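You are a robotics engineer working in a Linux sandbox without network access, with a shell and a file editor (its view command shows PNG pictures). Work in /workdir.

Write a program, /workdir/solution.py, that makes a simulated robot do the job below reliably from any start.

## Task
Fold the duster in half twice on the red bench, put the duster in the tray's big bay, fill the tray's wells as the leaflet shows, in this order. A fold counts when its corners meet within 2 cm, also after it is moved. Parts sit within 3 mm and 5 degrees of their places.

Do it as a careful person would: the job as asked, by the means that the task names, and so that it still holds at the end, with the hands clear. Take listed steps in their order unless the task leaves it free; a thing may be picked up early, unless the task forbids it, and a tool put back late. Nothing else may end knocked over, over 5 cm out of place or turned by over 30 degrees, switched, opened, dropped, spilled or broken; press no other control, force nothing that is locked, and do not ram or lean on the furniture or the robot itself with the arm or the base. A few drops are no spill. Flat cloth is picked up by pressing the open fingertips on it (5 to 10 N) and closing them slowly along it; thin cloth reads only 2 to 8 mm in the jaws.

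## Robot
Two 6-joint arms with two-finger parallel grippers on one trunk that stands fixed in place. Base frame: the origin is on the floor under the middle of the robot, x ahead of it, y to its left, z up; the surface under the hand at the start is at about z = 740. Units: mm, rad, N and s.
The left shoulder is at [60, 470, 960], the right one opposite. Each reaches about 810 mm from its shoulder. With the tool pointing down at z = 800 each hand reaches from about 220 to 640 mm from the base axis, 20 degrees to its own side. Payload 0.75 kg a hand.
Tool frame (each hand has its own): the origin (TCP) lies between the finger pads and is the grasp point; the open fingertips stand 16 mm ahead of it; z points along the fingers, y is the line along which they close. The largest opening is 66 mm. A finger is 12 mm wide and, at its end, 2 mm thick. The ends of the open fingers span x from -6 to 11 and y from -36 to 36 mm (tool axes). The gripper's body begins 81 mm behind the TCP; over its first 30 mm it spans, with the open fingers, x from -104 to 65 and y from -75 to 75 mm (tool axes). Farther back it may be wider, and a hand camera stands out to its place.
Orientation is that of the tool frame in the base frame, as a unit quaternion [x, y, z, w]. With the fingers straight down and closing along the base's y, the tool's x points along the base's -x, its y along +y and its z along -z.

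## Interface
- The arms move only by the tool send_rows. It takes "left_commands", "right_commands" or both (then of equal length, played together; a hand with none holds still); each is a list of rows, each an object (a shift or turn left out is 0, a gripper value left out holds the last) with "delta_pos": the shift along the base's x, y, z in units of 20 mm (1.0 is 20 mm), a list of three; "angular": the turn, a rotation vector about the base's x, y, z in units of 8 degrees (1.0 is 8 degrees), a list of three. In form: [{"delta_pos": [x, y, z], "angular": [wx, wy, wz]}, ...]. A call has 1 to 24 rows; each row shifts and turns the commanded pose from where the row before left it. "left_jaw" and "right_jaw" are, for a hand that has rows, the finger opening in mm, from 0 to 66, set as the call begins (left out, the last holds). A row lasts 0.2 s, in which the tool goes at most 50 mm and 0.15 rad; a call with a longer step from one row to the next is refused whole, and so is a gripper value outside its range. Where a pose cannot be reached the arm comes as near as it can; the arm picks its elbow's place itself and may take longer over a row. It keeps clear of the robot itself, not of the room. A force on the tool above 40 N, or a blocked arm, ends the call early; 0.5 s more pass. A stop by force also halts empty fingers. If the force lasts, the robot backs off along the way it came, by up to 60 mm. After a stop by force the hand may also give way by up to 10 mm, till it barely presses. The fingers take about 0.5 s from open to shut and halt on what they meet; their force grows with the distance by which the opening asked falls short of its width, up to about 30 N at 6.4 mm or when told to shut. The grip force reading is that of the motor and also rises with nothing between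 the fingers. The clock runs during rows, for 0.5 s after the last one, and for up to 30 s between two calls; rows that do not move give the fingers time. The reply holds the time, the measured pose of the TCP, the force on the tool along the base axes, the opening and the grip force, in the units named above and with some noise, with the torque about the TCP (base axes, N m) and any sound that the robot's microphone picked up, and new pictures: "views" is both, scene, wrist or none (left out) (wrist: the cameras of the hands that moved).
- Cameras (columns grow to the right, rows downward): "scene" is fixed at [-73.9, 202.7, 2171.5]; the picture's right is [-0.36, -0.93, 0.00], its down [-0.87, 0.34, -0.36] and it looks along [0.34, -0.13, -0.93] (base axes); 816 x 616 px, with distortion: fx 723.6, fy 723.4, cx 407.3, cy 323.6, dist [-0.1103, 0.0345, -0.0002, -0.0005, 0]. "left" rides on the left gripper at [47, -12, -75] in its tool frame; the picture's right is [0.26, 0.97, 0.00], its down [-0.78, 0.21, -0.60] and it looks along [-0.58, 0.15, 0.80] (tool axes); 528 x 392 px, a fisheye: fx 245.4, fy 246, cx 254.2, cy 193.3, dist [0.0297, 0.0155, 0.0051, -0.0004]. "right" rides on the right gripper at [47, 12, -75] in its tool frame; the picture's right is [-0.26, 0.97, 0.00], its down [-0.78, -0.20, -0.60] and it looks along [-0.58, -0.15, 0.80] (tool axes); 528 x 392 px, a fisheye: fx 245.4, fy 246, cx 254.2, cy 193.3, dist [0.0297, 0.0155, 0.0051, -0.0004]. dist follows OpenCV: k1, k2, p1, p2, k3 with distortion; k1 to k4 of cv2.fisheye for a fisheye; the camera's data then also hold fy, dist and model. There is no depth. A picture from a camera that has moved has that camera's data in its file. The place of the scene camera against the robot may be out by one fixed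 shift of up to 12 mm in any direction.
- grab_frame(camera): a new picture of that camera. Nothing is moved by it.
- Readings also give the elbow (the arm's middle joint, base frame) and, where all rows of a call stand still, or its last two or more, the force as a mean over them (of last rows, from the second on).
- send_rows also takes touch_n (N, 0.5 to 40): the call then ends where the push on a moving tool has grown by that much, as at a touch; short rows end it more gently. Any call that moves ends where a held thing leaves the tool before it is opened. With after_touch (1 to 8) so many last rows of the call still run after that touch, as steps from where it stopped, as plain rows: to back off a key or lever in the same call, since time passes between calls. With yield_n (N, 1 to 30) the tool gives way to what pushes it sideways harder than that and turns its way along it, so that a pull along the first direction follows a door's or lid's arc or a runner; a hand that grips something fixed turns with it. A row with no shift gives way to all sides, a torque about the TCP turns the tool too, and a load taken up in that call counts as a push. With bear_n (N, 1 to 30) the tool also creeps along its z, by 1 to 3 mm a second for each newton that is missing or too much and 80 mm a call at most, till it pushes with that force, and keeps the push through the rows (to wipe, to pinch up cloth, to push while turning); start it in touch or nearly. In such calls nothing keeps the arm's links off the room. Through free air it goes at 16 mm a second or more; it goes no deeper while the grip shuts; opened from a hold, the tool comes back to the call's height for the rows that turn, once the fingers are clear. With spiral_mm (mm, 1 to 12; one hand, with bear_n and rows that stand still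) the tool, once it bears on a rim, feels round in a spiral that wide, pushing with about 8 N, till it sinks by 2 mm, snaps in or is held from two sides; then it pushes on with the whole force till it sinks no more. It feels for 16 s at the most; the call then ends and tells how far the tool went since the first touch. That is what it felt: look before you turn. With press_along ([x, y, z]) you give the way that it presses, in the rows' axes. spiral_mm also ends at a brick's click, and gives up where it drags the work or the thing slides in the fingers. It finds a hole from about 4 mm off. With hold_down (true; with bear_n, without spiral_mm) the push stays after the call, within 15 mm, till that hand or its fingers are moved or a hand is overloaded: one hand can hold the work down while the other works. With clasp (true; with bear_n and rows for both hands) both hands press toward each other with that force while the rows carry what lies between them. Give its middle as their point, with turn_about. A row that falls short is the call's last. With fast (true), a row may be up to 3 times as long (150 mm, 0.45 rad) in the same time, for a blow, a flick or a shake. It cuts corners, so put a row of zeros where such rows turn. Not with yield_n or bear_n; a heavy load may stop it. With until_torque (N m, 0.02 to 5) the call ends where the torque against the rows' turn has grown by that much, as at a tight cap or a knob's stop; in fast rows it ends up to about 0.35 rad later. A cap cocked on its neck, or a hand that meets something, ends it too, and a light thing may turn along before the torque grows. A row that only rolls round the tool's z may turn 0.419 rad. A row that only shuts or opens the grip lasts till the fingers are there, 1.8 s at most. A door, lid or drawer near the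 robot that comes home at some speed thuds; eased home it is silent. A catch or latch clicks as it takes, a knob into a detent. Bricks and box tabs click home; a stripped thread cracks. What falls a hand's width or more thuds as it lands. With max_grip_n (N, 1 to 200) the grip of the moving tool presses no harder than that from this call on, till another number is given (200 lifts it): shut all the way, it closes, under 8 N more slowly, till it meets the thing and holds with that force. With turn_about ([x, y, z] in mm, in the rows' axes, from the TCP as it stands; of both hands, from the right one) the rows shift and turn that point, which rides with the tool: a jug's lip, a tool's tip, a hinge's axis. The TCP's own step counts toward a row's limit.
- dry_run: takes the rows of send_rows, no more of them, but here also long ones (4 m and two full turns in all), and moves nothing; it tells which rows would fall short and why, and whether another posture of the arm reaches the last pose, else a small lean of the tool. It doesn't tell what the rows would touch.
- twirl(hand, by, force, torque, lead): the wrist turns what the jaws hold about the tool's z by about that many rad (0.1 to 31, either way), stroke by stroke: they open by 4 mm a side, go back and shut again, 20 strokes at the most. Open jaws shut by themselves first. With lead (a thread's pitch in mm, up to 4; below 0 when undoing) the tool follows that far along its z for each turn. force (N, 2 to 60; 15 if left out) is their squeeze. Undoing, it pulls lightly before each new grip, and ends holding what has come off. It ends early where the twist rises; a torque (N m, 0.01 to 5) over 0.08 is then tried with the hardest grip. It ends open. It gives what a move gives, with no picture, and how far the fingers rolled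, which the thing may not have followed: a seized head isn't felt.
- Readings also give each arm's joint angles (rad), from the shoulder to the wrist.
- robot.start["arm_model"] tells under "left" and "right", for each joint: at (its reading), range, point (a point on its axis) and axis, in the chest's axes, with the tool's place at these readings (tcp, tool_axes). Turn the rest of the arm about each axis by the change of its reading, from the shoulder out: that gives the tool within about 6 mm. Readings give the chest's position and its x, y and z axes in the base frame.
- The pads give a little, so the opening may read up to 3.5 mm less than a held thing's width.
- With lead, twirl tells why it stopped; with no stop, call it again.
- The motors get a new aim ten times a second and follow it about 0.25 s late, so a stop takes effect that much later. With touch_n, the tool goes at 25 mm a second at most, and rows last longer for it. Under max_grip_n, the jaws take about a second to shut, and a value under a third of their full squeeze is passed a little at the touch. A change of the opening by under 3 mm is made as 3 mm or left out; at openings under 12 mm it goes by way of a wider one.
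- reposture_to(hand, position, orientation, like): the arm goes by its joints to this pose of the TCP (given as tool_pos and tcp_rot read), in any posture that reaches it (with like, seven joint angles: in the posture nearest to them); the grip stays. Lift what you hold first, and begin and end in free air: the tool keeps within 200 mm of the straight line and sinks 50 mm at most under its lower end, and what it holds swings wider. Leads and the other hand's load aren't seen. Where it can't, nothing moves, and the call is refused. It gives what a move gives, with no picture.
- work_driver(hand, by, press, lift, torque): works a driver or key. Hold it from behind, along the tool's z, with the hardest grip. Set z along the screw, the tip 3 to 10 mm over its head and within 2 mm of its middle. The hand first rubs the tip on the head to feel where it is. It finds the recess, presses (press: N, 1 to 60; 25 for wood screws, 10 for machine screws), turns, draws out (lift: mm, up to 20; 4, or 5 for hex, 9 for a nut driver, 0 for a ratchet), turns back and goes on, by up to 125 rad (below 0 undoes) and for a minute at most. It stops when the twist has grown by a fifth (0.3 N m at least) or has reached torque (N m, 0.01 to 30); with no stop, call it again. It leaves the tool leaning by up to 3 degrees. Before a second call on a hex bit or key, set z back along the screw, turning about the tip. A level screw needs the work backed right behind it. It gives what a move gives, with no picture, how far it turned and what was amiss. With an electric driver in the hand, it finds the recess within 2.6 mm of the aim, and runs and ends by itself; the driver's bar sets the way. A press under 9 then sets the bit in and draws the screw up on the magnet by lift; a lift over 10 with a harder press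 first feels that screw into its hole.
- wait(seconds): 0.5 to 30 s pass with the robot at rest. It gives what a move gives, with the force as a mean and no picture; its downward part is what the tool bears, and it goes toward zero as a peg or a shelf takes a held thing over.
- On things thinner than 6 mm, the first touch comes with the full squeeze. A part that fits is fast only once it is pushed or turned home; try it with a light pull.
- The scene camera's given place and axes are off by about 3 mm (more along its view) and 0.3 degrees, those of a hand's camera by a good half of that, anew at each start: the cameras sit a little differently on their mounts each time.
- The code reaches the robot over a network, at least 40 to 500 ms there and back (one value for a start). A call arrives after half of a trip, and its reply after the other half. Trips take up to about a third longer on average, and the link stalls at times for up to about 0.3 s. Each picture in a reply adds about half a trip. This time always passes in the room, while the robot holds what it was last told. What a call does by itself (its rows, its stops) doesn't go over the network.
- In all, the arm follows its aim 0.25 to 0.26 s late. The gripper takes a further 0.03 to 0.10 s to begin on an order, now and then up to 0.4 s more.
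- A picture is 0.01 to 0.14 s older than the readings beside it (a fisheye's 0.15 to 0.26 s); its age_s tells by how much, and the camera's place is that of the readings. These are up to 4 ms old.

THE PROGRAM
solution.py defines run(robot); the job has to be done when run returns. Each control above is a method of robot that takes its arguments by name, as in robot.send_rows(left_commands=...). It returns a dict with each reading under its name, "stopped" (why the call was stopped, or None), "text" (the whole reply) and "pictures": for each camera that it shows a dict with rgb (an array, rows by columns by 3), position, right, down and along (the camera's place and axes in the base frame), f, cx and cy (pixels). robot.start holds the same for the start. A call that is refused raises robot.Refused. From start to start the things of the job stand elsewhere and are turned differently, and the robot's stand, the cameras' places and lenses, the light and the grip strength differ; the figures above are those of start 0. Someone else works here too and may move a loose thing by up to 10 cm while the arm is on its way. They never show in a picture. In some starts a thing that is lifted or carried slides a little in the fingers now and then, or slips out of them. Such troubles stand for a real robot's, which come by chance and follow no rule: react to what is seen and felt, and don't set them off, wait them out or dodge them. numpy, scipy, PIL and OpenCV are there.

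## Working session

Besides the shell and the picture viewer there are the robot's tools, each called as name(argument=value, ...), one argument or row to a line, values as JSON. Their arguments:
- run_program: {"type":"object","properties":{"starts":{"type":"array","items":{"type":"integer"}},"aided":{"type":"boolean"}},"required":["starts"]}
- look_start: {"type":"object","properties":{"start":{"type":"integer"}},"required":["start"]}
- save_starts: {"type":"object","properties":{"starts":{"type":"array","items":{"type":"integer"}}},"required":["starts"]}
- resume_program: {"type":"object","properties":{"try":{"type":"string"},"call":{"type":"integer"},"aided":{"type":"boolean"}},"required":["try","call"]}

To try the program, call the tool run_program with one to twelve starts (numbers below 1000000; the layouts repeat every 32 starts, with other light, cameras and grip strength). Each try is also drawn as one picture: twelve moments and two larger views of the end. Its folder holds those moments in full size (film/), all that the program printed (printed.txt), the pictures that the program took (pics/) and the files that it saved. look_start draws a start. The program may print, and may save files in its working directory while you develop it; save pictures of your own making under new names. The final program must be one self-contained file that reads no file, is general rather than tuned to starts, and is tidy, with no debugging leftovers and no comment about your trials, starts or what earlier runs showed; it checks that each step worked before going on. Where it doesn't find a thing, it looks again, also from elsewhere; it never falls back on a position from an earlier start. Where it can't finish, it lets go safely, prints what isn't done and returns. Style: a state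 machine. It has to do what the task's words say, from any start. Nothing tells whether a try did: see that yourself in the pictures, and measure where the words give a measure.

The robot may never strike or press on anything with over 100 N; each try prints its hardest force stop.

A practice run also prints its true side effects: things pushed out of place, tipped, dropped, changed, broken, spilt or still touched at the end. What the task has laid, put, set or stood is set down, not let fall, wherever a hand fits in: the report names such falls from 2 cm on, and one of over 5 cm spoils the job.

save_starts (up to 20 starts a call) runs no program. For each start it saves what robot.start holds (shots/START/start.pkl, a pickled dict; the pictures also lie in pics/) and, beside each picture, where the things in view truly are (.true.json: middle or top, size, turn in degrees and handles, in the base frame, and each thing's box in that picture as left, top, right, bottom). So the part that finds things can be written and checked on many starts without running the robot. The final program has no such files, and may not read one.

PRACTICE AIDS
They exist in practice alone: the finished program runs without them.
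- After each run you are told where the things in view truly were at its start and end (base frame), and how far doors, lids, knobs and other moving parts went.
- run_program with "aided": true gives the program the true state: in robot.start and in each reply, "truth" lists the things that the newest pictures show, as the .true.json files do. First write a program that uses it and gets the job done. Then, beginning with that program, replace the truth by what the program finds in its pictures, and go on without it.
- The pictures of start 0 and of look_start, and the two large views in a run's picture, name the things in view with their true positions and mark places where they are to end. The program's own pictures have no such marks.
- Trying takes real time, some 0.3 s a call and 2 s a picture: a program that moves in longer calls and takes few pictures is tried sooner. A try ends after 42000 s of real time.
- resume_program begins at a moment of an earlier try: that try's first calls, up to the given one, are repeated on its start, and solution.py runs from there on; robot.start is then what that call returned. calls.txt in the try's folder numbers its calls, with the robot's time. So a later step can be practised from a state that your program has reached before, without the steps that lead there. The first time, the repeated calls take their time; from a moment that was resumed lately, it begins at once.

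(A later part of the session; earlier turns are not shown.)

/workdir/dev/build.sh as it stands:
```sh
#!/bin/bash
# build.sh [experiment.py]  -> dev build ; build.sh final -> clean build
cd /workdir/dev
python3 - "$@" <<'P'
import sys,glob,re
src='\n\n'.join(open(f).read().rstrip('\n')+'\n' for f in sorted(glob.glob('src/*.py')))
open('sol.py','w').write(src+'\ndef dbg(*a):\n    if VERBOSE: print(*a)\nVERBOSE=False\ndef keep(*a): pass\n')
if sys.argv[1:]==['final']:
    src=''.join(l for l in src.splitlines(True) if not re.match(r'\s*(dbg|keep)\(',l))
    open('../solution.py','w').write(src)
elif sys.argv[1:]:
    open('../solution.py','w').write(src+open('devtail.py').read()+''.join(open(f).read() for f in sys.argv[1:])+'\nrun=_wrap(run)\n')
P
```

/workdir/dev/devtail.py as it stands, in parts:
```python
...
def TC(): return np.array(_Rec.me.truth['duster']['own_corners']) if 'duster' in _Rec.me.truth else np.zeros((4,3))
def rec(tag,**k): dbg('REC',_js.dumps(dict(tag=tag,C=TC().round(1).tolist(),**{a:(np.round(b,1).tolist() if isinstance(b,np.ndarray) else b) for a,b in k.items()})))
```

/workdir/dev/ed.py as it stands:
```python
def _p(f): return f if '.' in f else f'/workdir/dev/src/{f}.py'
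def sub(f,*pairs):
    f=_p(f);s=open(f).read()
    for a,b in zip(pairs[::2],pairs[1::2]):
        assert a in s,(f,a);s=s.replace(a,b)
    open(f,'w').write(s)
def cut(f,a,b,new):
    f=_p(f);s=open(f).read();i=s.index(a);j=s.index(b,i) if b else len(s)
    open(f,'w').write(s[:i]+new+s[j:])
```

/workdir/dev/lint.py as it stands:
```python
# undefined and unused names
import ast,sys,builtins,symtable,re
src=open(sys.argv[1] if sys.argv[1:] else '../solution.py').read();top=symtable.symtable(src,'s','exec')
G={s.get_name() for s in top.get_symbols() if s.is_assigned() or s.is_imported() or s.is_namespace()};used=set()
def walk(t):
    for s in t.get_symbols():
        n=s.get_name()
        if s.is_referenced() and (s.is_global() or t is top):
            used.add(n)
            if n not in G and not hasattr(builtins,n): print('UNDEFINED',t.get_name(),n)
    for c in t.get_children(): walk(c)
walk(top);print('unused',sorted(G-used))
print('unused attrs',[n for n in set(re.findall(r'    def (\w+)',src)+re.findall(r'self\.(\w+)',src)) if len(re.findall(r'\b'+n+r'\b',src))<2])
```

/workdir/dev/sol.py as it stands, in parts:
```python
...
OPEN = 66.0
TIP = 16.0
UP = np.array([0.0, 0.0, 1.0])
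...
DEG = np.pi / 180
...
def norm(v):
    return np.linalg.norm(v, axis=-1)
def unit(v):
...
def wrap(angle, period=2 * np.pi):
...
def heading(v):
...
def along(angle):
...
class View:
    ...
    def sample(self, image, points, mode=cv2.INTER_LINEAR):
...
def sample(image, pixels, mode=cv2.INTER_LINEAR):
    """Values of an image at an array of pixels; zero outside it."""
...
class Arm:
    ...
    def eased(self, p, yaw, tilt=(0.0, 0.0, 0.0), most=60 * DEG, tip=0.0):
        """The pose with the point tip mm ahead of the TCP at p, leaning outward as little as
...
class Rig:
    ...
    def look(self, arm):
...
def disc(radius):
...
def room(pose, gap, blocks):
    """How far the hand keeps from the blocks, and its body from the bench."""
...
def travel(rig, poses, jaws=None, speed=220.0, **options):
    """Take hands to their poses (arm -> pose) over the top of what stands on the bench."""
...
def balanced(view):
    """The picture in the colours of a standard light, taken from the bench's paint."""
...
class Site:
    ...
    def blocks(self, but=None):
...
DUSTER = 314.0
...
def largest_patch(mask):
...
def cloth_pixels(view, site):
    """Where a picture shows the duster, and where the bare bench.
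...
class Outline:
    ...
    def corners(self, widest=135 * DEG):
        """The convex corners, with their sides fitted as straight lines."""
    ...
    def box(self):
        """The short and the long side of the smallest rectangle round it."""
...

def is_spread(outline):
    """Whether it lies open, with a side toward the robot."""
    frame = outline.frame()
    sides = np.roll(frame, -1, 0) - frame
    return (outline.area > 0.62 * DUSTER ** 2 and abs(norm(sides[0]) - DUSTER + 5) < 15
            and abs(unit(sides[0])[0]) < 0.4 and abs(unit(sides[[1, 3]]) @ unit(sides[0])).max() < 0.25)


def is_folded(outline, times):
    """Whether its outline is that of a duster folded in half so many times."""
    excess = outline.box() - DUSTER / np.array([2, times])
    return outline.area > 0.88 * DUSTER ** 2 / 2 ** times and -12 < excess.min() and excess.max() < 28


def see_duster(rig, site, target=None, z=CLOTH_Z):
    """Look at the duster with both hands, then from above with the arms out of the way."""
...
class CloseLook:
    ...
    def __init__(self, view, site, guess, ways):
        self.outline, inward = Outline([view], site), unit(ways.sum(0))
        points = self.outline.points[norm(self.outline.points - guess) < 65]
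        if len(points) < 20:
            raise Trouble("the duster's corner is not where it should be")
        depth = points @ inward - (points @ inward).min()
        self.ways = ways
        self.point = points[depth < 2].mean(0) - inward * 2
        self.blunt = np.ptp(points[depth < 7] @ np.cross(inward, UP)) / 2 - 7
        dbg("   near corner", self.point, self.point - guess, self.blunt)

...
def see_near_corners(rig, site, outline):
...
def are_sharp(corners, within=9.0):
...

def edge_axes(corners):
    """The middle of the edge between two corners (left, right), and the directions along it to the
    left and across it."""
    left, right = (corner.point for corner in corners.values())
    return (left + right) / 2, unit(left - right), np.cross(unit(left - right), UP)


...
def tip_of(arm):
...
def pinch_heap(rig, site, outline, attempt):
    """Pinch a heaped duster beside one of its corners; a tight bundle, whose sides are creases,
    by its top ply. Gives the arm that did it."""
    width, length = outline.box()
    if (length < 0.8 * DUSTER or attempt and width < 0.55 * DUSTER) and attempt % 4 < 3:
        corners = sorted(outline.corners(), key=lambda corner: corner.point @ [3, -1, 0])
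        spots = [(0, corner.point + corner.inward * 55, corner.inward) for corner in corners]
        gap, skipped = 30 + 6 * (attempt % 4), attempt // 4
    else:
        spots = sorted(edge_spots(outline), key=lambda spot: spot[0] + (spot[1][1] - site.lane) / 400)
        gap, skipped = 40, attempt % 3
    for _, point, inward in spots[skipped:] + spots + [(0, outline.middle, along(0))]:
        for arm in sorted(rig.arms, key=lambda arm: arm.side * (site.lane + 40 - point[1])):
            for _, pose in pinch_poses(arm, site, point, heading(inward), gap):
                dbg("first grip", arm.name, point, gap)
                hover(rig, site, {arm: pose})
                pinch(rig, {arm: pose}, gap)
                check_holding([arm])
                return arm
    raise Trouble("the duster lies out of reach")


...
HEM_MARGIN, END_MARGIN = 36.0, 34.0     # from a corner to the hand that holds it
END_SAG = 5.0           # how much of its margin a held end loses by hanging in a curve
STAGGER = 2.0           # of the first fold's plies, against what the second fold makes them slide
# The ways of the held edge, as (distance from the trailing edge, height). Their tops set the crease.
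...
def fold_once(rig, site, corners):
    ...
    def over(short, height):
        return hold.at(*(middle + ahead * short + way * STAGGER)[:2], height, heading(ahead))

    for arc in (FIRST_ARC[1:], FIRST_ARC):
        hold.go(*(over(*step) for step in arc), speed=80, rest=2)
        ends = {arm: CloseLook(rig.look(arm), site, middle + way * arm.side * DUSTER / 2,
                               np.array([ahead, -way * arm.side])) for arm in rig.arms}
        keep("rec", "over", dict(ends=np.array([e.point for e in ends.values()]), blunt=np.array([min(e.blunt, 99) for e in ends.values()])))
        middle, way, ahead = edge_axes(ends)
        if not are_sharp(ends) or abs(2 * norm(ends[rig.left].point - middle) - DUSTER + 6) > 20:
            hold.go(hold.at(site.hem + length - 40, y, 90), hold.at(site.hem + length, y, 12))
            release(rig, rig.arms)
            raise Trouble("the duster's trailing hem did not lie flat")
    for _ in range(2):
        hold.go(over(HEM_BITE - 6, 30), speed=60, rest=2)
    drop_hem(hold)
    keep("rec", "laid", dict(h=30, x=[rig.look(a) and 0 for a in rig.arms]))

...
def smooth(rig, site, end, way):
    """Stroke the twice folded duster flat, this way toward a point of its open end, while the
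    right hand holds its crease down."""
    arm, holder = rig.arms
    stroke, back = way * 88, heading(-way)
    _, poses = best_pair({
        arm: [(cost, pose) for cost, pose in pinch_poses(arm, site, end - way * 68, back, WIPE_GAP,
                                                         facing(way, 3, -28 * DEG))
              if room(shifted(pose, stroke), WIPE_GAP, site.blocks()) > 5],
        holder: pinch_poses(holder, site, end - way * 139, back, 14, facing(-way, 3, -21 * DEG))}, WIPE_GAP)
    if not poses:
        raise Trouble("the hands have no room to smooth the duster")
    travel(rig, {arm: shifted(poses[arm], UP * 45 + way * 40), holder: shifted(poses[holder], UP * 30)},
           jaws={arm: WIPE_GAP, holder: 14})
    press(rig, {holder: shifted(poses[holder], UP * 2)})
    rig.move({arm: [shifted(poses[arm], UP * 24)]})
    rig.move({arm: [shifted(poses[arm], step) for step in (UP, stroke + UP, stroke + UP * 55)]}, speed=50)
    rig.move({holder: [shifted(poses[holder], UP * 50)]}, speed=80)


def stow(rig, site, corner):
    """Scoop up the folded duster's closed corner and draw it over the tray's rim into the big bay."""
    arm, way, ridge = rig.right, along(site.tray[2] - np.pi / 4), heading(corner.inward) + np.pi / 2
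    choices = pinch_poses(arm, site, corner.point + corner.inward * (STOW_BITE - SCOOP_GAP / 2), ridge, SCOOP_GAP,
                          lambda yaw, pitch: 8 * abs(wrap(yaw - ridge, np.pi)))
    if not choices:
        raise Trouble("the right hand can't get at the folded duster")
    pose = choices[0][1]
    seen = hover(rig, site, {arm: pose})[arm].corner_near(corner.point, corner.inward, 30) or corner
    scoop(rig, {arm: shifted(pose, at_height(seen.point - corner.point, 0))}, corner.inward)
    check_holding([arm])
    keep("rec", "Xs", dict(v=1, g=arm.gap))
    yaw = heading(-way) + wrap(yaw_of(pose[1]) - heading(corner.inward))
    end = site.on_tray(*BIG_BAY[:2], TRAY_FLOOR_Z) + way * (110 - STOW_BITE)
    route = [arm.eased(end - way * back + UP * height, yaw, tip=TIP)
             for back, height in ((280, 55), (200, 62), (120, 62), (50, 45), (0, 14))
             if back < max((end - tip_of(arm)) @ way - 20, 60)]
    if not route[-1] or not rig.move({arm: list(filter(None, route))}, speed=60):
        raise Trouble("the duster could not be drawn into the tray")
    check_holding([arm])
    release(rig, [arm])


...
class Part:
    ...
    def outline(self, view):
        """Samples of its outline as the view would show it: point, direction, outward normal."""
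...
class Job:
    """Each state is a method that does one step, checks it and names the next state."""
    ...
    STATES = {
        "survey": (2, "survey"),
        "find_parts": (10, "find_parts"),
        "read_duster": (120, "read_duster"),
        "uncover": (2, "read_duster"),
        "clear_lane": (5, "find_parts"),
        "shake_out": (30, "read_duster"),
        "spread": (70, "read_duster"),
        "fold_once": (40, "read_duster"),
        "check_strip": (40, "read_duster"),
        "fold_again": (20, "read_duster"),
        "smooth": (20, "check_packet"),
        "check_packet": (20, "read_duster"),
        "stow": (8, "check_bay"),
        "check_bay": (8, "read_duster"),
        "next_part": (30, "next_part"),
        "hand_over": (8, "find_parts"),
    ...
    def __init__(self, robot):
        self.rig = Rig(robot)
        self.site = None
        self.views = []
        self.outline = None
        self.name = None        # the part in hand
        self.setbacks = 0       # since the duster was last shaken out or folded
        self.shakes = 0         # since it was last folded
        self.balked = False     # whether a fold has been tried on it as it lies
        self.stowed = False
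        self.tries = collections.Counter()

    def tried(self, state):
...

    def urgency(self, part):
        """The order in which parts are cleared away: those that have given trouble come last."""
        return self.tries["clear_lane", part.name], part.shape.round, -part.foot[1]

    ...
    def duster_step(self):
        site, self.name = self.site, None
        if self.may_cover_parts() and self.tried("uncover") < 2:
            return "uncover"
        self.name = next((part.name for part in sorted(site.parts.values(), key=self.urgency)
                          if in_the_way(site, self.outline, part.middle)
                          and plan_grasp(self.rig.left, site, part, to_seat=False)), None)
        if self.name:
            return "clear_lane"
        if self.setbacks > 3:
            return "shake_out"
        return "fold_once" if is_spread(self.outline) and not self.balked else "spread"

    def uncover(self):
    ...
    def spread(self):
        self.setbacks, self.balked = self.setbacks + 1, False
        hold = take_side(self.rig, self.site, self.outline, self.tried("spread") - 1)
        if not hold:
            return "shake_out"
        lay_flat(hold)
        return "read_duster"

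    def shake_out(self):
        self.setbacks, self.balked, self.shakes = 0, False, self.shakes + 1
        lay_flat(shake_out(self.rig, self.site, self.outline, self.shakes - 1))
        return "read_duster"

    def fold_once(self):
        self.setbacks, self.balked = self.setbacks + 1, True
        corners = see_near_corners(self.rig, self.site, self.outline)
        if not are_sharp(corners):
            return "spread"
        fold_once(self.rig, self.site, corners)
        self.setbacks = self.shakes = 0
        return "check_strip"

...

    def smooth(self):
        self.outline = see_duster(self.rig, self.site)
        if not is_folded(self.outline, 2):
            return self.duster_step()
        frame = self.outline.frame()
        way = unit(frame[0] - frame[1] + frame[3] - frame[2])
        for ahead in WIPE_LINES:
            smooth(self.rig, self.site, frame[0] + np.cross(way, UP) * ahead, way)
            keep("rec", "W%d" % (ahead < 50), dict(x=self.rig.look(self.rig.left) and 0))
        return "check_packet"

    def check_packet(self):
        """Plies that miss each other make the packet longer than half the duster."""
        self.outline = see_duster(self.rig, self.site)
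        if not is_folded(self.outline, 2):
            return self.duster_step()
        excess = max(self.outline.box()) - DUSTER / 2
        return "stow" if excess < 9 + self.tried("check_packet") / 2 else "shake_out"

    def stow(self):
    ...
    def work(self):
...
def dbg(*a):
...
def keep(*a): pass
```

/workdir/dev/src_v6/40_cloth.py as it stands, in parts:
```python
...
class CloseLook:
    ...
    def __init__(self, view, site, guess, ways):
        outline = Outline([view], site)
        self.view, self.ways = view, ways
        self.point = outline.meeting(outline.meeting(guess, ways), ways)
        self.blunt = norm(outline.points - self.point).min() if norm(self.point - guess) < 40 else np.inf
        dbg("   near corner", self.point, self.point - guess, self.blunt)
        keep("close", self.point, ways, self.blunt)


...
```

```bash
cd /workdir/dev; cat > e2.py <<'P'
from ed import *
cut('40_cloth','def is_spread(outline):','def is_folded','''def is_spread(outline):
    """Whether it lies open, with a side toward the robot."""
    frame = outline.frame()
    sides = np.roll(frame, -1, 0) - frame
    short = 45 if outline.area > 0.88 * DUSTER ** 2 else 20
    return (outline.area > 0.62 * DUSTER ** 2 and -short < norm(sides[0]) - DUSTER < 10
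            and abs(unit(sides[0])[0]) < 0.4 and abs(unit(sides[[1, 3]]) @ unit(sides[0])).max() < 0.25)


''')
sub('40_cloth','''        self.ways = ways
''','''        self.view, self.ways = view, ways
''')
cut('40_cloth','def edge_axes(corners):',None,'''def is_flat_hem(corners, short):
    """Whether two corners are sharp and the hem between them is at most this much too short."""
    left, right = (corner.point for corner in corners.values())
    return are_sharp(corners) and -short < norm(left - right) - DUSTER < 14


def edge_axes(corners):
    """The middle of the edge between two corners (left, right), and the directions along it to the
    left and across it."""
    left, right = (corner.point for corner in corners.values())
    return (left + right) / 2, unit(left - right), np.cross(unit(left - right), UP)


def edge_strength(image):
    """The response to long, sharp steps of brightness; soft shading gives none."""
    y, x = np.mgrid[-14:15, -14:15]
    responses = []
    for angle in np.arange(0, 180, 15) * DEG:
        u, v = x * np.cos(angle) + y * np.sin(angle), y * np.cos(angle) - x * np.sin(angle)
        narrow, wide = (u * np.exp(-(u / width) ** 2 / 2 - (v / 5.5) ** 2 / 2) for width in (1.6, 4))
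        responses.append(abs(cv2.filter2D(image, -1, narrow / (u * narrow).sum() - wide / (u * wide).sum())))
    return np.max(responses, 0)


def corner_miss(view, site, point, ways):
    """How far the top ply's tip seems to lie from the outermost one, at a corner of the folded duster
    whose sides leave it these ways; infinite if edges run across the top."""
    step, radius = 0.5, 16
    marks = np.arange(-20, 180, step)
    points = point + marks[:, None, None] * ways[0] + marks[:, None] * ways[1]
    cloth = largest_patch(view.sample(cloth_pixels(view, site)[0] & view.clear, points))
    edges = edge_strength(view.sample(np.log(balanced(view)[..., :2].mean(-1) + 5), points, cv2.INTER_CUBIC))
    near, beyond = np.s_[:110, :110], np.s_[110:220, 110:220]
    if not (cloth[near].any() and cloth[beyond].any()):
        return np.inf
    calm = np.uint8(cloth & (edges < 3.6 * min(np.median(edges[beyond][cloth[beyond]]), 0.0045)))
    ruffled = (cv2.erode(np.uint8(cloth), disc(44)) > calm).sum() * step ** 2
    top = ndimage.binary_fill_holes(largest_patch(cv2.morphologyEx(calm[:220, :220], cv2.MORPH_OPEN, disc(2))))
    cells = np.argwhere(largest_patch(cv2.erode(np.uint8(top), disc(radius)))) - radius
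    miss = norm(cells - np.argwhere(cloth[near]).min(0)).min(initial=np.inf) * step - 6
    dbg("   miss", miss, ruffled)
    return miss if ruffled < 120 else np.inf


def open_corner_miss(rig, site, outline):
    """The corner_miss of the twice folded duster's four corners, by a close look from outside,
    which lets a raised tip count too."""
    arm, frame = rig.left, outline.frame()
    ways = unit(frame[[3, 1]] - frame[0])
    pose = arm.eased(frame[0] + ways.sum(0) * 6 + UP * 34, heading(ways.sum(0)), tip=TIP)
    if abs(heading(ways[0])) > 33 * DEG or not pose or room(pose, OPEN, site.blocks()) < 5:
        return np.inf
    travel(rig, {arm: pose}, jaws={arm: OPEN})
    view = rig.look(arm)
    keep("peek", frame, TC(), "X", 0)
    travel(rig, {arm: arm.rest})
    return corner_miss(view, site, frame[0], ways)
''')
sub('45_fold','''END_SAG = 5.0 ''','''END_SAG = 2.0 ''',
'''STAGGER = 2.0 ''','''HEM_SKEW = 1.7 * DEG    # how far the trailing hem swings as the held one is laid on it
STAGGER = 2.0 ''',
'''height, heading(ahead))

    for arc in (FIRST''','''height, heading(ahead) + HEM_SKEW)

    for arc in (FIRST''',
'''if not are_sharp(ends) or abs(2 * norm(ends[rig.left].point - middle) - DUSTER + 6) > 20:''','''if not is_flat_hem(ends, 22):''',
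'''        spots = [(0, corner.point + corner.inward * 55, corner.inward) for corner in corners]
''','''        spots = [(0, corner.point + corner.inward * 42 + corner.sides[attempt % 2] * 45, corner.inward)
                 for corner in corners]
''',
'''    """Stroke the twice folded duster flat, this way toward a point of its open end, while the
    right hand holds its crease down."""
    arm, holder = rig.arms
''','''    """Stroke the duster flat, this way toward a point of its left or right edge, while the other
    hand holds it down."""
    arm, holder = sorted(rig.arms, key=lambda arm: -arm.side * way[1])
''',
'''    """Scoop up the folded duster's closed corner and draw it over the tray's rim into the big bay."""''',
'''    """Scoop up the folded duster's closed corner, swing the duster in line with its way and draw it
    over the tray's rim into the big bay."""''',
'''    route = [arm.eased(end - way * back + UP * height, yaw, tip=TIP)
             for back, height in ((280, 55), (200, 62), (120, 62), (50, 45), (0, 14))
             if back < max((end - tip_of(arm)) @ way - 20, 60)]
''','''    swing = along(heading(corner.inward) + 50 * DEG) * 220 * max(wrap(heading(way) - heading(corner.inward)), 0)
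    places = [end - way * back + UP * height for back, height in ((280, 55), (200, 62), (120, 62), (50, 45), (0, 14))
              if back < max((end - tip_of(arm) - swing) @ way - 20, 60)]
    route = [arm.eased(place, yaw, tip=TIP) for place in (tip_of(arm) + swing + UP * 10, *places)]
''')
sub('60_job','''        "fold_once": (40,''','''        "ready_hem": (60, "read_duster"),
        "fold_once": (40,''',
'''        self.balked = False     # whether a fold has been tried on it as it lies
''','''        self.balks = 0          # folds tried since it was last spread
''','''        self.outline = None
''','''        self.outline = None
        self.corners = None     # of its near side
''',
'''        if self.setbacks > 3:
            return "shake_out"
        return "fold_once" if is_spread(self.outline) and not self.balked else "spread"
''','''        if self.setbacks > (7 if self.outline.area > 0.75 * DUSTER ** 2 else 3):
            return "shake_out"
        return "ready_hem" if is_spread(self.outline) and self.balks < 2 else "spread"
''','self.setbacks, self.balked = self.setbacks + 1, False','self.setbacks, self.balks = self.setbacks + 1, 0',
'self.setbacks, self.balked, self.shakes = 0, False,','self.setbacks, self.balks, self.shakes = 0, 0,')
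cut('60_job','    def fold_once(self):','    def smooth(self):','''    def ready_hem(self):
        """See that the near hem lies flat, stroking its ends if it doesn't."""
        rig, site = self.rig, self.site
        self.setbacks, self.balks = self.setbacks + 1, self.balks + 1
        self.corners = see_near_corners(rig, site, self.outline)
        if not is_flat_hem(self.corners, 12):
            keep("rec", "I0", dict(b=np.array([c.blunt for c in self.corners.values()])))
            _, way, ahead = edge_axes(self.corners)
            for arm, corner in self.corners.items():
                smooth(rig, site, corner.point + ahead * 24, way * arm.side)
            self.corners = see_near_corners(rig, site, see_duster(rig, site))
            keep("rec", "I1", dict(b=np.array([c.blunt for c in self.corners.values()])))
        return "fold_once" if is_flat_hem(self.corners, 22) else "spread"

    def fold_once(self):
        fold_once(self.rig, self.site, self.corners)
        self.setbacks = self.shakes = 0
        return "check_strip"

    def check_strip(self):
        self.outline = see_duster(self.rig, self.site)
        if not is_folded(self.outline, 1):
            return self.duster_step()
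        self.corners = see_near_corners(self.rig, self.site, self.outline)
        miss = max(corner_miss(look.view, self.site, look.point, look.ways) for look in self.corners.values())
        keep("rec", "S", dict(miss=min(miss, 99)))
        return "fold_again" if are_sharp(self.corners, 12) and miss < 22 + self.slack() else "spread"

    def fold_again(self):
        fold_again(self.rig, self.site, self.corners)
        return "smooth"

''')
sub('60_job','''            self.corners = see_near_corners(rig, site, see_duster(rig, site))
''','''            self.outline = see_duster(rig, site)
            self.corners = see_near_corners(rig, site, self.outline)
''','''        excess = max(self.outline.box()) - DUSTER / 2
        return "stow" if excess < 9 + self.tried("check_packet") / 2 else "shake_out"
''','''        neat = (max(self.outline.box()) < DUSTER / 2 + 9.5 + self.slack()
                and open_corner_miss(self.rig, self.site, self.outline) < 16.5 + self.slack())
        return "stow" if neat else "shake_out"
''','''        """Plies that miss each other make the packet longer than half the duster."""
''','''        """Plies that fall short show at the open corner; those that overshoot lengthen the packet."""
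''','''    def urgency(self, part):''','''    def slack(self):
        """How much of the margin that the checks of the folds keep is given up as the tries run out."""
        return max(self.tried("shake_out") - 12, 0) / 3

    def urgency(self, part):''')
P
python3 e2.py; cat > exp36.py <<'P'

class Job3(Job):
    STATES={k:(100,v[1]) for k,v in Job.STATES.items()}
    def smooth(s):
        rec('F2',p=1)
        return Job.smooth(s)
    def over(s): return s.rig.robot.tt>1250
    def slack(s): return 0
    def check_packet(s):
        s.outline=o=see_duster(s.rig,s.site)
        if not is_folded(o,2): return s.duster_step()
        m=open_corner_miss(s.rig,s.site,o);F=o.frame()
        rec('X',F=F,box=np.array(o.box()),miss=min(m,99))
        if max(o.box())<178 and (heading(F[2]-F[0])<-51*DEG or RNG.random()<.2): return 'stow'
        return 'done' if s.over() else 'shake_out'
    def check_bay(s):
        r=Job.check_bay(s);s.stowed=False;rec('near',box=np.array(s.outline.box()))
        return 'done' if s.over() else 'shake_out'
    def shake_out(s): return 'done' if s.rig.robot.tt>1400 else Job.shake_out(s)
    def read_duster(s): return 'done' if s.rig.robot.tt>1600 else Job.read_duster(s)
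def run(robot):
    global RNG
    RNG=np.random.default_rng(int(abs(robot.start['left_tool_pos'][0])*1000+robot.start['right_tool_pos'][2]*10))
    Job3(robot).work()
P
./build.sh exp36.py; python3 lint.py; cat fake.py | head -40; sed -n '/^def norm/,/^def unit/p' sol.py
```

```text
UNDEFINED check_packet RNG
unused ['_b64', '_time', '_zl', 'lattice', 'restore']
unused attrs ['__getattr__']
from p1 import *
def fake(g):
    def send(rows,jaws=None,**k):
        for a in rows:
            p,ax,q=a.as_read(*a.aim);a.read_pose=p,ax;a.joints=q;a.p,a.axes=a.aim;a.force=np.zeros(3)
        for a,x in (jaws or {}).items(): a.gap=max(x,2)
        return True
    g.send=send
def norm(v):
    return np.linalg.norm(v, axis=-1)


def unit(v):
```

```bash
cd /workdir/dev; ls; wc -l src/*.py; cat build.sh; cat exp36.py
```

```text
a1.py
a2.py
build.sh
cal.py
cl.py
common.py
cs.py
devtail.py
e1.py
e2.py
ed.py
exp1.py
exp10.py
exp11.py
exp12.py
exp13.py
exp14.py
exp15.py
exp16.py
exp17.py
exp18.py
exp19.py
exp2.py
exp20.py
exp21.py
exp22.py
exp23.py
exp24.py
exp25.py
exp26.py
exp27.py
exp28.py
exp29.py
exp3.py
exp30.py
exp31.py
exp32.py
exp33.py
exp34.py
exp35.py
exp36.py
exp4.py
exp5.py
exp6.py
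exp7.py
exp8.py
exp9.py
fake.py
fing.py
fit.py
fit2.py
fit3.py
fr.py
g.npy
h1.py
j1.py
kin.py
lane.py
lf.py
lg.py
lib.py
lint.py
m1.py
mkcal.py
mkpeek.py
p1.py
p2.py
p3.py
p4.py
p5.py
p6.py
p7.py
p8.py
p9.py
poses.pkl
q1.py
q2.py
q3.py
q4.py
q5.py
q6.py
q7.py
q8.py
q9.py
r1.py
r10.py
r11.py
r12.py
r13.py
r14.py
r15.py
r16.py
r18.py
r19.py
r2.py
r20.py
r21.py
r22.py
r23.py
r24.py
r3.py
r4.py
r5.py
r8.py
r9.py
show.sh
sol.py
src
src_v1
src_v10
src_v2
src_v3
src_v4
src_v5
src_v6
src_v7
src_v8
src_v9
st.py
t1.py
t10.py
t11.py
t12.py
t13.py
t14.py
t15.py
t2.py
t3.py
t4.py
t5.py
t6.py
t7.py
t8.py
t9.py
v1.py
v10.py
v11.py
v12.py
v13.py
v14.py
v15.py
v16.py
v17.py
v18.py
v19.py
v2.py
v3.py
v4.py
v5.py
v6.py
v7.py
v8.py
v9.py
    48 src/00_head.py
   143 src/10_geom.py
   267 src/20_arm.py
    58 src/25_mask.py
   136 src/27_room.py
   251 src/30_world.py
   104 src/35_survey.py
   256 src/40_cloth.py
   254 src/43_pinch.py
   272 src/45_fold.py
   313 src/50_shapes.py
   344 src/55_parts.py
   334 src/60_job.py
  2780 total
#!/bin/bash
# build.sh [experiment.py]  -> dev build ; build.sh final -> clean build
cd /workdir/dev
python3 - "$@" <<'P'
import sys,glob,re
src='\n\n'.join(open(f).read().rstrip('\n')+'\n' for f in sorted(glob.glob('src/*.py')))
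open('sol.py','w').write(src+'\ndef dbg(*a):\n    if VERBOSE: print(*a)\nVERBOSE=False\ndef keep(*a): pass\n')
if sys.argv[1:]==['final']:
    src=''.join(l for l in src.splitlines(True) if not re.match(r'\s*(dbg|keep)\(',l))
    open('../solution.py','w').write(src)
elif sys.argv[1:]:
    open('../solution.py','w').write(src+open('devtail.py').read()+''.join(open(f).read() for f in sys.argv[1:])+'\nrun=_wrap(run)\n')
P

class Job3(Job):
    STATES={k:(100,v[1]) for k,v in Job.STATES.items()}
    def smooth(s):
        rec('F2',p=1)
        return Job.smooth(s)
    def over(s): return s.rig.robot.tt>1250
    def slack(s): return 0
    def check_packet(s):
        s.outline=o=see_duster(s.rig,s.site)
        if not is_folded(o,2): return s.duster_step()
        m=open_corner_miss(s.rig,s.site,o);F=o.frame()
        rec('X',F=F,box=np.array(o.box()),miss=min(m,99))
        if max(o.box())<178 and (heading(F[2]-F[0])<-51*DEG or RNG.random()<.2): return 'stow'
        return 'done' if s.over() else 'shake_out'
    def check_bay(s):
        r=Job.check_bay(s);s.stowed=False;rec('near',box=np.array(s.outline.box()))
        return 'done' if s.over() else 'shake_out'
    def shake_out(s): return 'done' if s.rig.robot.tt>1400 else Job.shake_out(s)
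    def read_duster(s): return 'done' if s.rig.robot.tt>1600 else Job.read_duster(s)
def run(robot):
    global RNG
    RNG=np.random.default_rng(int(abs(robot.start['left_tool_pos'][0])*1000+robot.start['right_tool_pos'][2]*10))
    Job3(robot).work()
```

```bash
cd /workdir/dev; cat src/60_job.py
```

```text
# ---------------------------------------------------------------- keeping track

def look_round(rig, site, turned):
    """Views of the whole bench; turned asks for other viewpoints than the usual ones."""
    views = []
    for x, y, yaw in ((360, 200, -25), (480, 300, 0), (330, 470, 10)):
        poses = {arm: arm.eased(np.array([x + 40 * turned, arm.side * y, 980.0 - 40 * turned]),
                                arm.side * (yaw - 50 * turned) * DEG) for arm in rig.arms}
        travel(rig, poses, jaws=dict.fromkeys(poses, OPEN))
        views += [rig.look(arm) for arm in rig.arms]
    travel(rig, {arm: arm.rest for arm in rig.arms})
    return views + [rig.overview()]


def view_wells(rig, site, y):
    """A view of the wells from this y of the tray, by which the tray's place is measured anew.
    If the tray is not there, it is searched for."""
    pose = rig.right.gazing(site.on_tray(-170, y, 900), site.on_tray(-110, 0), below=8 * DEG)
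    if pose:
        travel(rig, {rig.right: pose}, jaws={rig.right: OPEN})
    view = rig.look(rig.right)
    try:
        measure_tray(site, view, [])
    except Trouble:
        place = find_tray(look_round(rig, site, turned=False))
        site.tray = site.tray if place is None else place
        raise
    return view


def bench_spots(site, ys):
    return Grid((site.front + 55, 760), ys, 20).points(BENCH_Z).reshape(-1, 3)


def in_the_way(site, outline, point, margin=0.0):
    """Whether a part that stands here could be swept by the duster or the hands that hold it."""
    x, y = point[:2] - margin
    return (x < site.hem + 345 and y < site.lane + 260
            or x < site.hem + 200 and y < site.strip_y + DUSTER / 2 + 80
            or norm((outline.points - point)[:, :2]).min() < 80 + margin)


def side_spots(site, outline, part):
    """Places to the left of the duster's way for a part; those that are packed last go farthest."""
    wish = part.foot[0], 340 if part.shape.round else 470
    return sorted((spot for spot in bench_spots(site, (100, site.bench[1] + 605))
                   if not in_the_way(site, outline, spot, 15) and 250 < norm(spot[:2] - LEFT_SHOULDER) < 660),
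                  key=lambda spot: norm(spot[:2] - wish))


def middle_spots(rig, site):
    """Places where the right hand can take a part upright, the best for both hands first."""
    return sorted((spot for spot in bench_spots(site, (-240, 60)) if rig.right.slack(spot + UP * 55, DOWN) > 0.08),
                  key=lambda spot: norm(spot[:2] - [370, -20]))


def free_hands(rig, site):
    """Set down whatever the hands hold, and draw them back."""
    for arm in rig.arms:
        if arm.held and arm.gap > 10:
            try:
                stand_part(rig, site, arm, sorted(bench_spots(site, (-200, 500)), key=lambda spot: norm(spot - arm.p)))
            except Trouble:
                if arm.held:
                    rig.move({arm: [(at_height(arm.p, BENCH_Z + 25), arm.axes)]}, speed=25, touch_n=12)
                    let_go(rig, arm, arm.held.carried(arm.aim), 14)
        arm.held = None
    put_down_duster(rig, site, site.lane / 2)


# ---------------------------------------------------------------- the state machine

class Job:
    """Each state is a method that does one step, checks it and names the next state."""

    # state: how often it may be tried (for each part), and the state that follows a Trouble
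    STATES = {
        "survey": (2, "survey"),
        "find_parts": (10, "find_parts"),
        "read_duster": (120, "read_duster"),
        "uncover": (2, "read_duster"),
        "clear_lane": (5, "find_parts"),
        "shake_out": (30, "read_duster"),
        "spread": (70, "read_duster"),
        "ready_hem": (60, "read_duster"),
        "fold_once": (40, "read_duster"),
        "check_strip": (40, "read_duster"),
        "fold_again": (20, "read_duster"),
        "smooth": (20, "check_packet"),
        "check_packet": (20, "read_duster"),
        "stow": (8, "check_bay"),
        "check_bay": (8, "read_duster"),
        "next_part": (30, "next_part"),
        "hand_over": (8, "find_parts"),
        "seat": (6, "check_wells"),
        "check_wells": (8, "check_wells"),
    }

    def __init__(self, robot):
        self.rig = Rig(robot)
        self.site = None
        self.views = []
        self.outline = None
        self.corners = None     # of its near side
        self.name = None        # the part in hand
        self.setbacks = 0       # since the duster was last shaken out or folded
        self.shakes = 0         # since it was last folded
        self.balks = 0          # folds tried since it was last spread
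        self.stowed = False
        self.tries = collections.Counter()

    def tried(self, state):
        return self.tries[state, self.name]

    def slack(self):
        """How much of the margin that the checks of the folds keep is given up as the tries run out."""
        return max(self.tried("shake_out") - 12, 0) / 3

    def urgency(self, part):
        """The order in which parts are cleared away: those that have given trouble come last."""
        return self.tries["clear_lane", part.name], part.shape.round, -part.foot[1]

    def closed_corner(self):
        """The corner of the twice folded duster in which its creases meet."""
        frame = self.outline.frame()
        return Edge(max(self.outline.corners(), key=lambda corner: corner.point @ [1, -1, 0]).point,
                    unit(frame[0] - frame[2]))

    def may_cover_parts(self):
        gaps = [norm((self.outline.points - part.middle)[:, :2]).min() for part in self.site.parts.values()]
        return len(gaps) < len(WELLS) or min(gaps) < 28

    def survey(self):
        self.site, self.views = survey(self.rig)
        return "find_parts"

    def find_parts(self):
        site = self.site
        wanted = [name for name in WELLS if name not in site.filled]
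        for turned in (False, True):
            views, self.views = self.views or look_round(self.rig, site, turned), []
            for name in wanted:
                last = site.parts.pop(name, None)
                part = find_part(name, views, site, near=last and last.middle)
                if part:
                    site.parts[name] = part
            wanted = [name for name in wanted if name not in site.parts]
            if not wanted:
                break
        self.name = None
        return "next_part" if self.stowed else "read_duster"

    def read_duster(self):
        self.outline = see_duster(self.rig, self.site)
        return self.duster_step()

    def duster_step(self):
        site, self.name = self.site, None
        if self.may_cover_parts() and self.tried("uncover") < 2:
            return "uncover"
        self.name = next((part.name for part in sorted(site.parts.values(), key=self.urgency)
                          if in_the_way(site, self.outline, part.middle)
                          and plan_grasp(self.rig.left, site, part, to_seat=False)), None)
        if self.name:
            return "clear_lane"
        if self.setbacks > (7 if self.outline.area > 0.75 * DUSTER ** 2 else 3):
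            return "shake_out"
        return "ready_hem" if is_spread(self.outline) and self.balks < 2 else "spread"

    def uncover(self):
        """Lift the duster off what lies under it and lay it beside the tray."""
        arm = pinch_heap(self.rig, self.site, self.outline, self.tried("uncover") - 1)
        self.rig.move({arm: [aloft(arm, arm.aim, BENCH_Z + 240)]}, speed=80)
        put_down_duster(self.rig, self.site, self.site.tray[1] + 230)
        return "find_parts"

    def clear_lane(self):
        rig, site = self.rig, self.site
        take_part(rig, site, rig.left, self.name, to_seat=False)
        stand_part(rig, site, rig.left, side_spots(site, self.outline, site.parts[self.name]))
        state = self.duster_step()
        return state if state == "clear_lane" else "read_duster"

    def spread(self):
        self.setbacks, self.balks = self.setbacks + 1, 0
        hold = take_side(self.rig, self.site, self.outline, self.tried("spread") - 1)
        if not hold:
            return "shake_out"
        lay_flat(hold)
        return "read_duster"

    def shake_out(self):
        self.setbacks, self.balks, self.shakes = 0, 0, self.shakes + 1
        lay_flat(shake_out(self.rig, self.site, self.outline, self.shakes - 1))
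        return "read_duster"

    def ready_hem(self):
        """See that the near hem lies flat, stroking its ends if it doesn't."""
        rig, site = self.rig, self.site
        self.setbacks, self.balks = self.setbacks + 1, self.balks + 1
        self.corners = see_near_corners(rig, site, self.outline)
        if not is_flat_hem(self.corners, 12):
            keep("rec", "I0", dict(b=np.array([c.blunt for c in self.corners.values()])))
            _, way, ahead = edge_axes(self.corners)
            for arm, corner in self.corners.items():
                smooth(rig, site, corner.point + ahead * 24, way * arm.side)
            self.outline = see_duster(rig, site)
            self.corners = see_near_corners(rig, site, self.outline)
            keep("rec", "I1", dict(b=np.array([c.blunt for c in self.corners.values()])))
        return "fold_once" if is_flat_hem(self.corners, 22) else "spread"

    def fold_once(self):
        fold_once(self.rig, self.site, self.corners)
        self.setbacks = self.shakes = 0
        return "check_strip"

    def check_strip(self):
        self.outline = see_duster(self.rig, self.site)
        if not is_folded(self.outline, 1):
            return self.duster_step()
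        self.corners = see_near_corners(self.rig, self.site, self.outline)
        miss = max(corner_miss(look.view, self.site, look.point, look.ways) for look in self.corners.values())
        keep("rec", "S", dict(miss=min(miss, 99)))
        return "fold_again" if are_sharp(self.corners, 12) and miss < 22 + self.slack() else "spread"

    def fold_again(self):
        fold_again(self.rig, self.site, self.corners)
        return "smooth"

    def smooth(self):
        self.outline = see_duster(self.rig, self.site)
        if not is_folded(self.outline, 2):
            return self.duster_step()
        frame = self.outline.frame()
        way = unit(frame[0] - frame[1] + frame[3] - frame[2])
        for ahead in WIPE_LINES:
            smooth(self.rig, self.site, frame[0] + np.cross(way, UP) * ahead, way)
            keep("rec", "W%d" % (ahead < 50), dict(x=self.rig.look(self.rig.left) and 0))
        return "check_packet"

    def check_packet(self):
        """Plies that fall short show at the open corner; those that overshoot lengthen the packet."""
        self.outline = see_duster(self.rig, self.site)
        if not is_folded(self.outline, 2):
            return self.duster_step()
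        neat = (max(self.outline.box()) < DUSTER / 2 + 9.5 + self.slack()
                and open_corner_miss(self.rig, self.site, self.outline) < 16.5 + self.slack())
        return "stow" if neat else "shake_out"

    def stow(self):
        rig, site = self.rig, self.site
        view_wells(rig, site, 150)
        stow(rig, site, self.closed_corner())
        return "check_bay"

    def check_bay(self):
        site = self.site
        self.outline = see_duster(self.rig, site, site.on_tray(*BIG_BAY[:2]), TRAY_FLOOR_Z + 6)
        beyond = outside_by(to_local(site.tray, self.outline.points), *BIG_BAY).max()
        dbg("bay", beyond)
        if site.floor(self.outline.middle) == BENCH_Z:
            return "check_packet"
        self.stowed = beyond < 8 and is_folded(self.outline, 2)
        return "next_part" if self.stowed else "shake_out"

    def next_part(self):
        site = self.site
        self.name = next((name for name in WELLS if name not in site.filled), None)
        if self.name is None:
            return "check_wells"
        if self.name not in site.parts:
            return "find_parts"
        part = site.parts[self.name]
        ready = part.lean < 10 * DEG and plan_grasp(self.rig.right, site, part, to_seat=True)
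        return "seat" if ready else "hand_over"

    def hand_over(self):
        """Stand the part where the right hand, which alone reaches the wells, can take it upright."""
        rig, site = self.rig, self.site
        part = site.parts[self.name]
        arms = sorted(rig.arms, key=lambda arm: -arm.side * part.middle[1])
        arm = next((arm for arm in arms if plan_grasp(arm, site, part, to_seat=False)), arms[0])
        travel(rig, {rig.other(arm): rig.other(arm).rest})
        take_part(rig, site, arm, self.name, to_seat=False)
        stand_part(rig, site, arm, middle_spots(rig, site))
        return "next_part"

    def seat(self):
        rig, site = self.rig, self.site
        travel(rig, {rig.left: rig.left.rest})
        take_part(rig, site, rig.right, self.name, to_seat=True)
        seat_part(rig, site, rig.right)
        view = rig.look(rig.right)
        measure_tray(site, view, [])
        return "next_part" if sits_in_well(site, self.name, [view]) else "check_wells"

    def check_wells(self):
        site = self.site
        views = [view_wells(self.rig, site, y) for y in (150, -110)]
        site.filled = [name for name in WELLS if sits_in_well(site, name, views)]
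        return "done" if len(site.filled) == len(WELLS) else "find_parts"

    def undone(self):
        filled = self.site.filled if self.site else []
        return (([] if self.stowed else ["the duster is not folded and in the big bay"])
                + [f"the {name} is not in its well" for name in WELLS if name not in filled])

    def make_safe(self):
        try:
            if self.site:
                free_hands(self.rig, self.site)
        except (Trouble, self.rig.robot.Refused) as trouble:
            print(f"freeing the hands: {trouble}")

    def work(self):
        state = "survey"
        while state != "done":
            limit, fallback = self.STATES[state]
            self.tries[state, self.name] += 1
            if self.tried(state) > limit:
                break
            keep("state", state, self.name)
            try:
                state = getattr(self, state)()
            except (Trouble, self.rig.robot.Refused) as trouble:
                print(f"{state}: {trouble}")
                self.make_safe()
                state = fallback
        self.make_safe()
        print("Not done: " + "; ".join(self.undone()) if self.undone() else "The kit is packed.")


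def run(robot):
    Job(robot).work()
```

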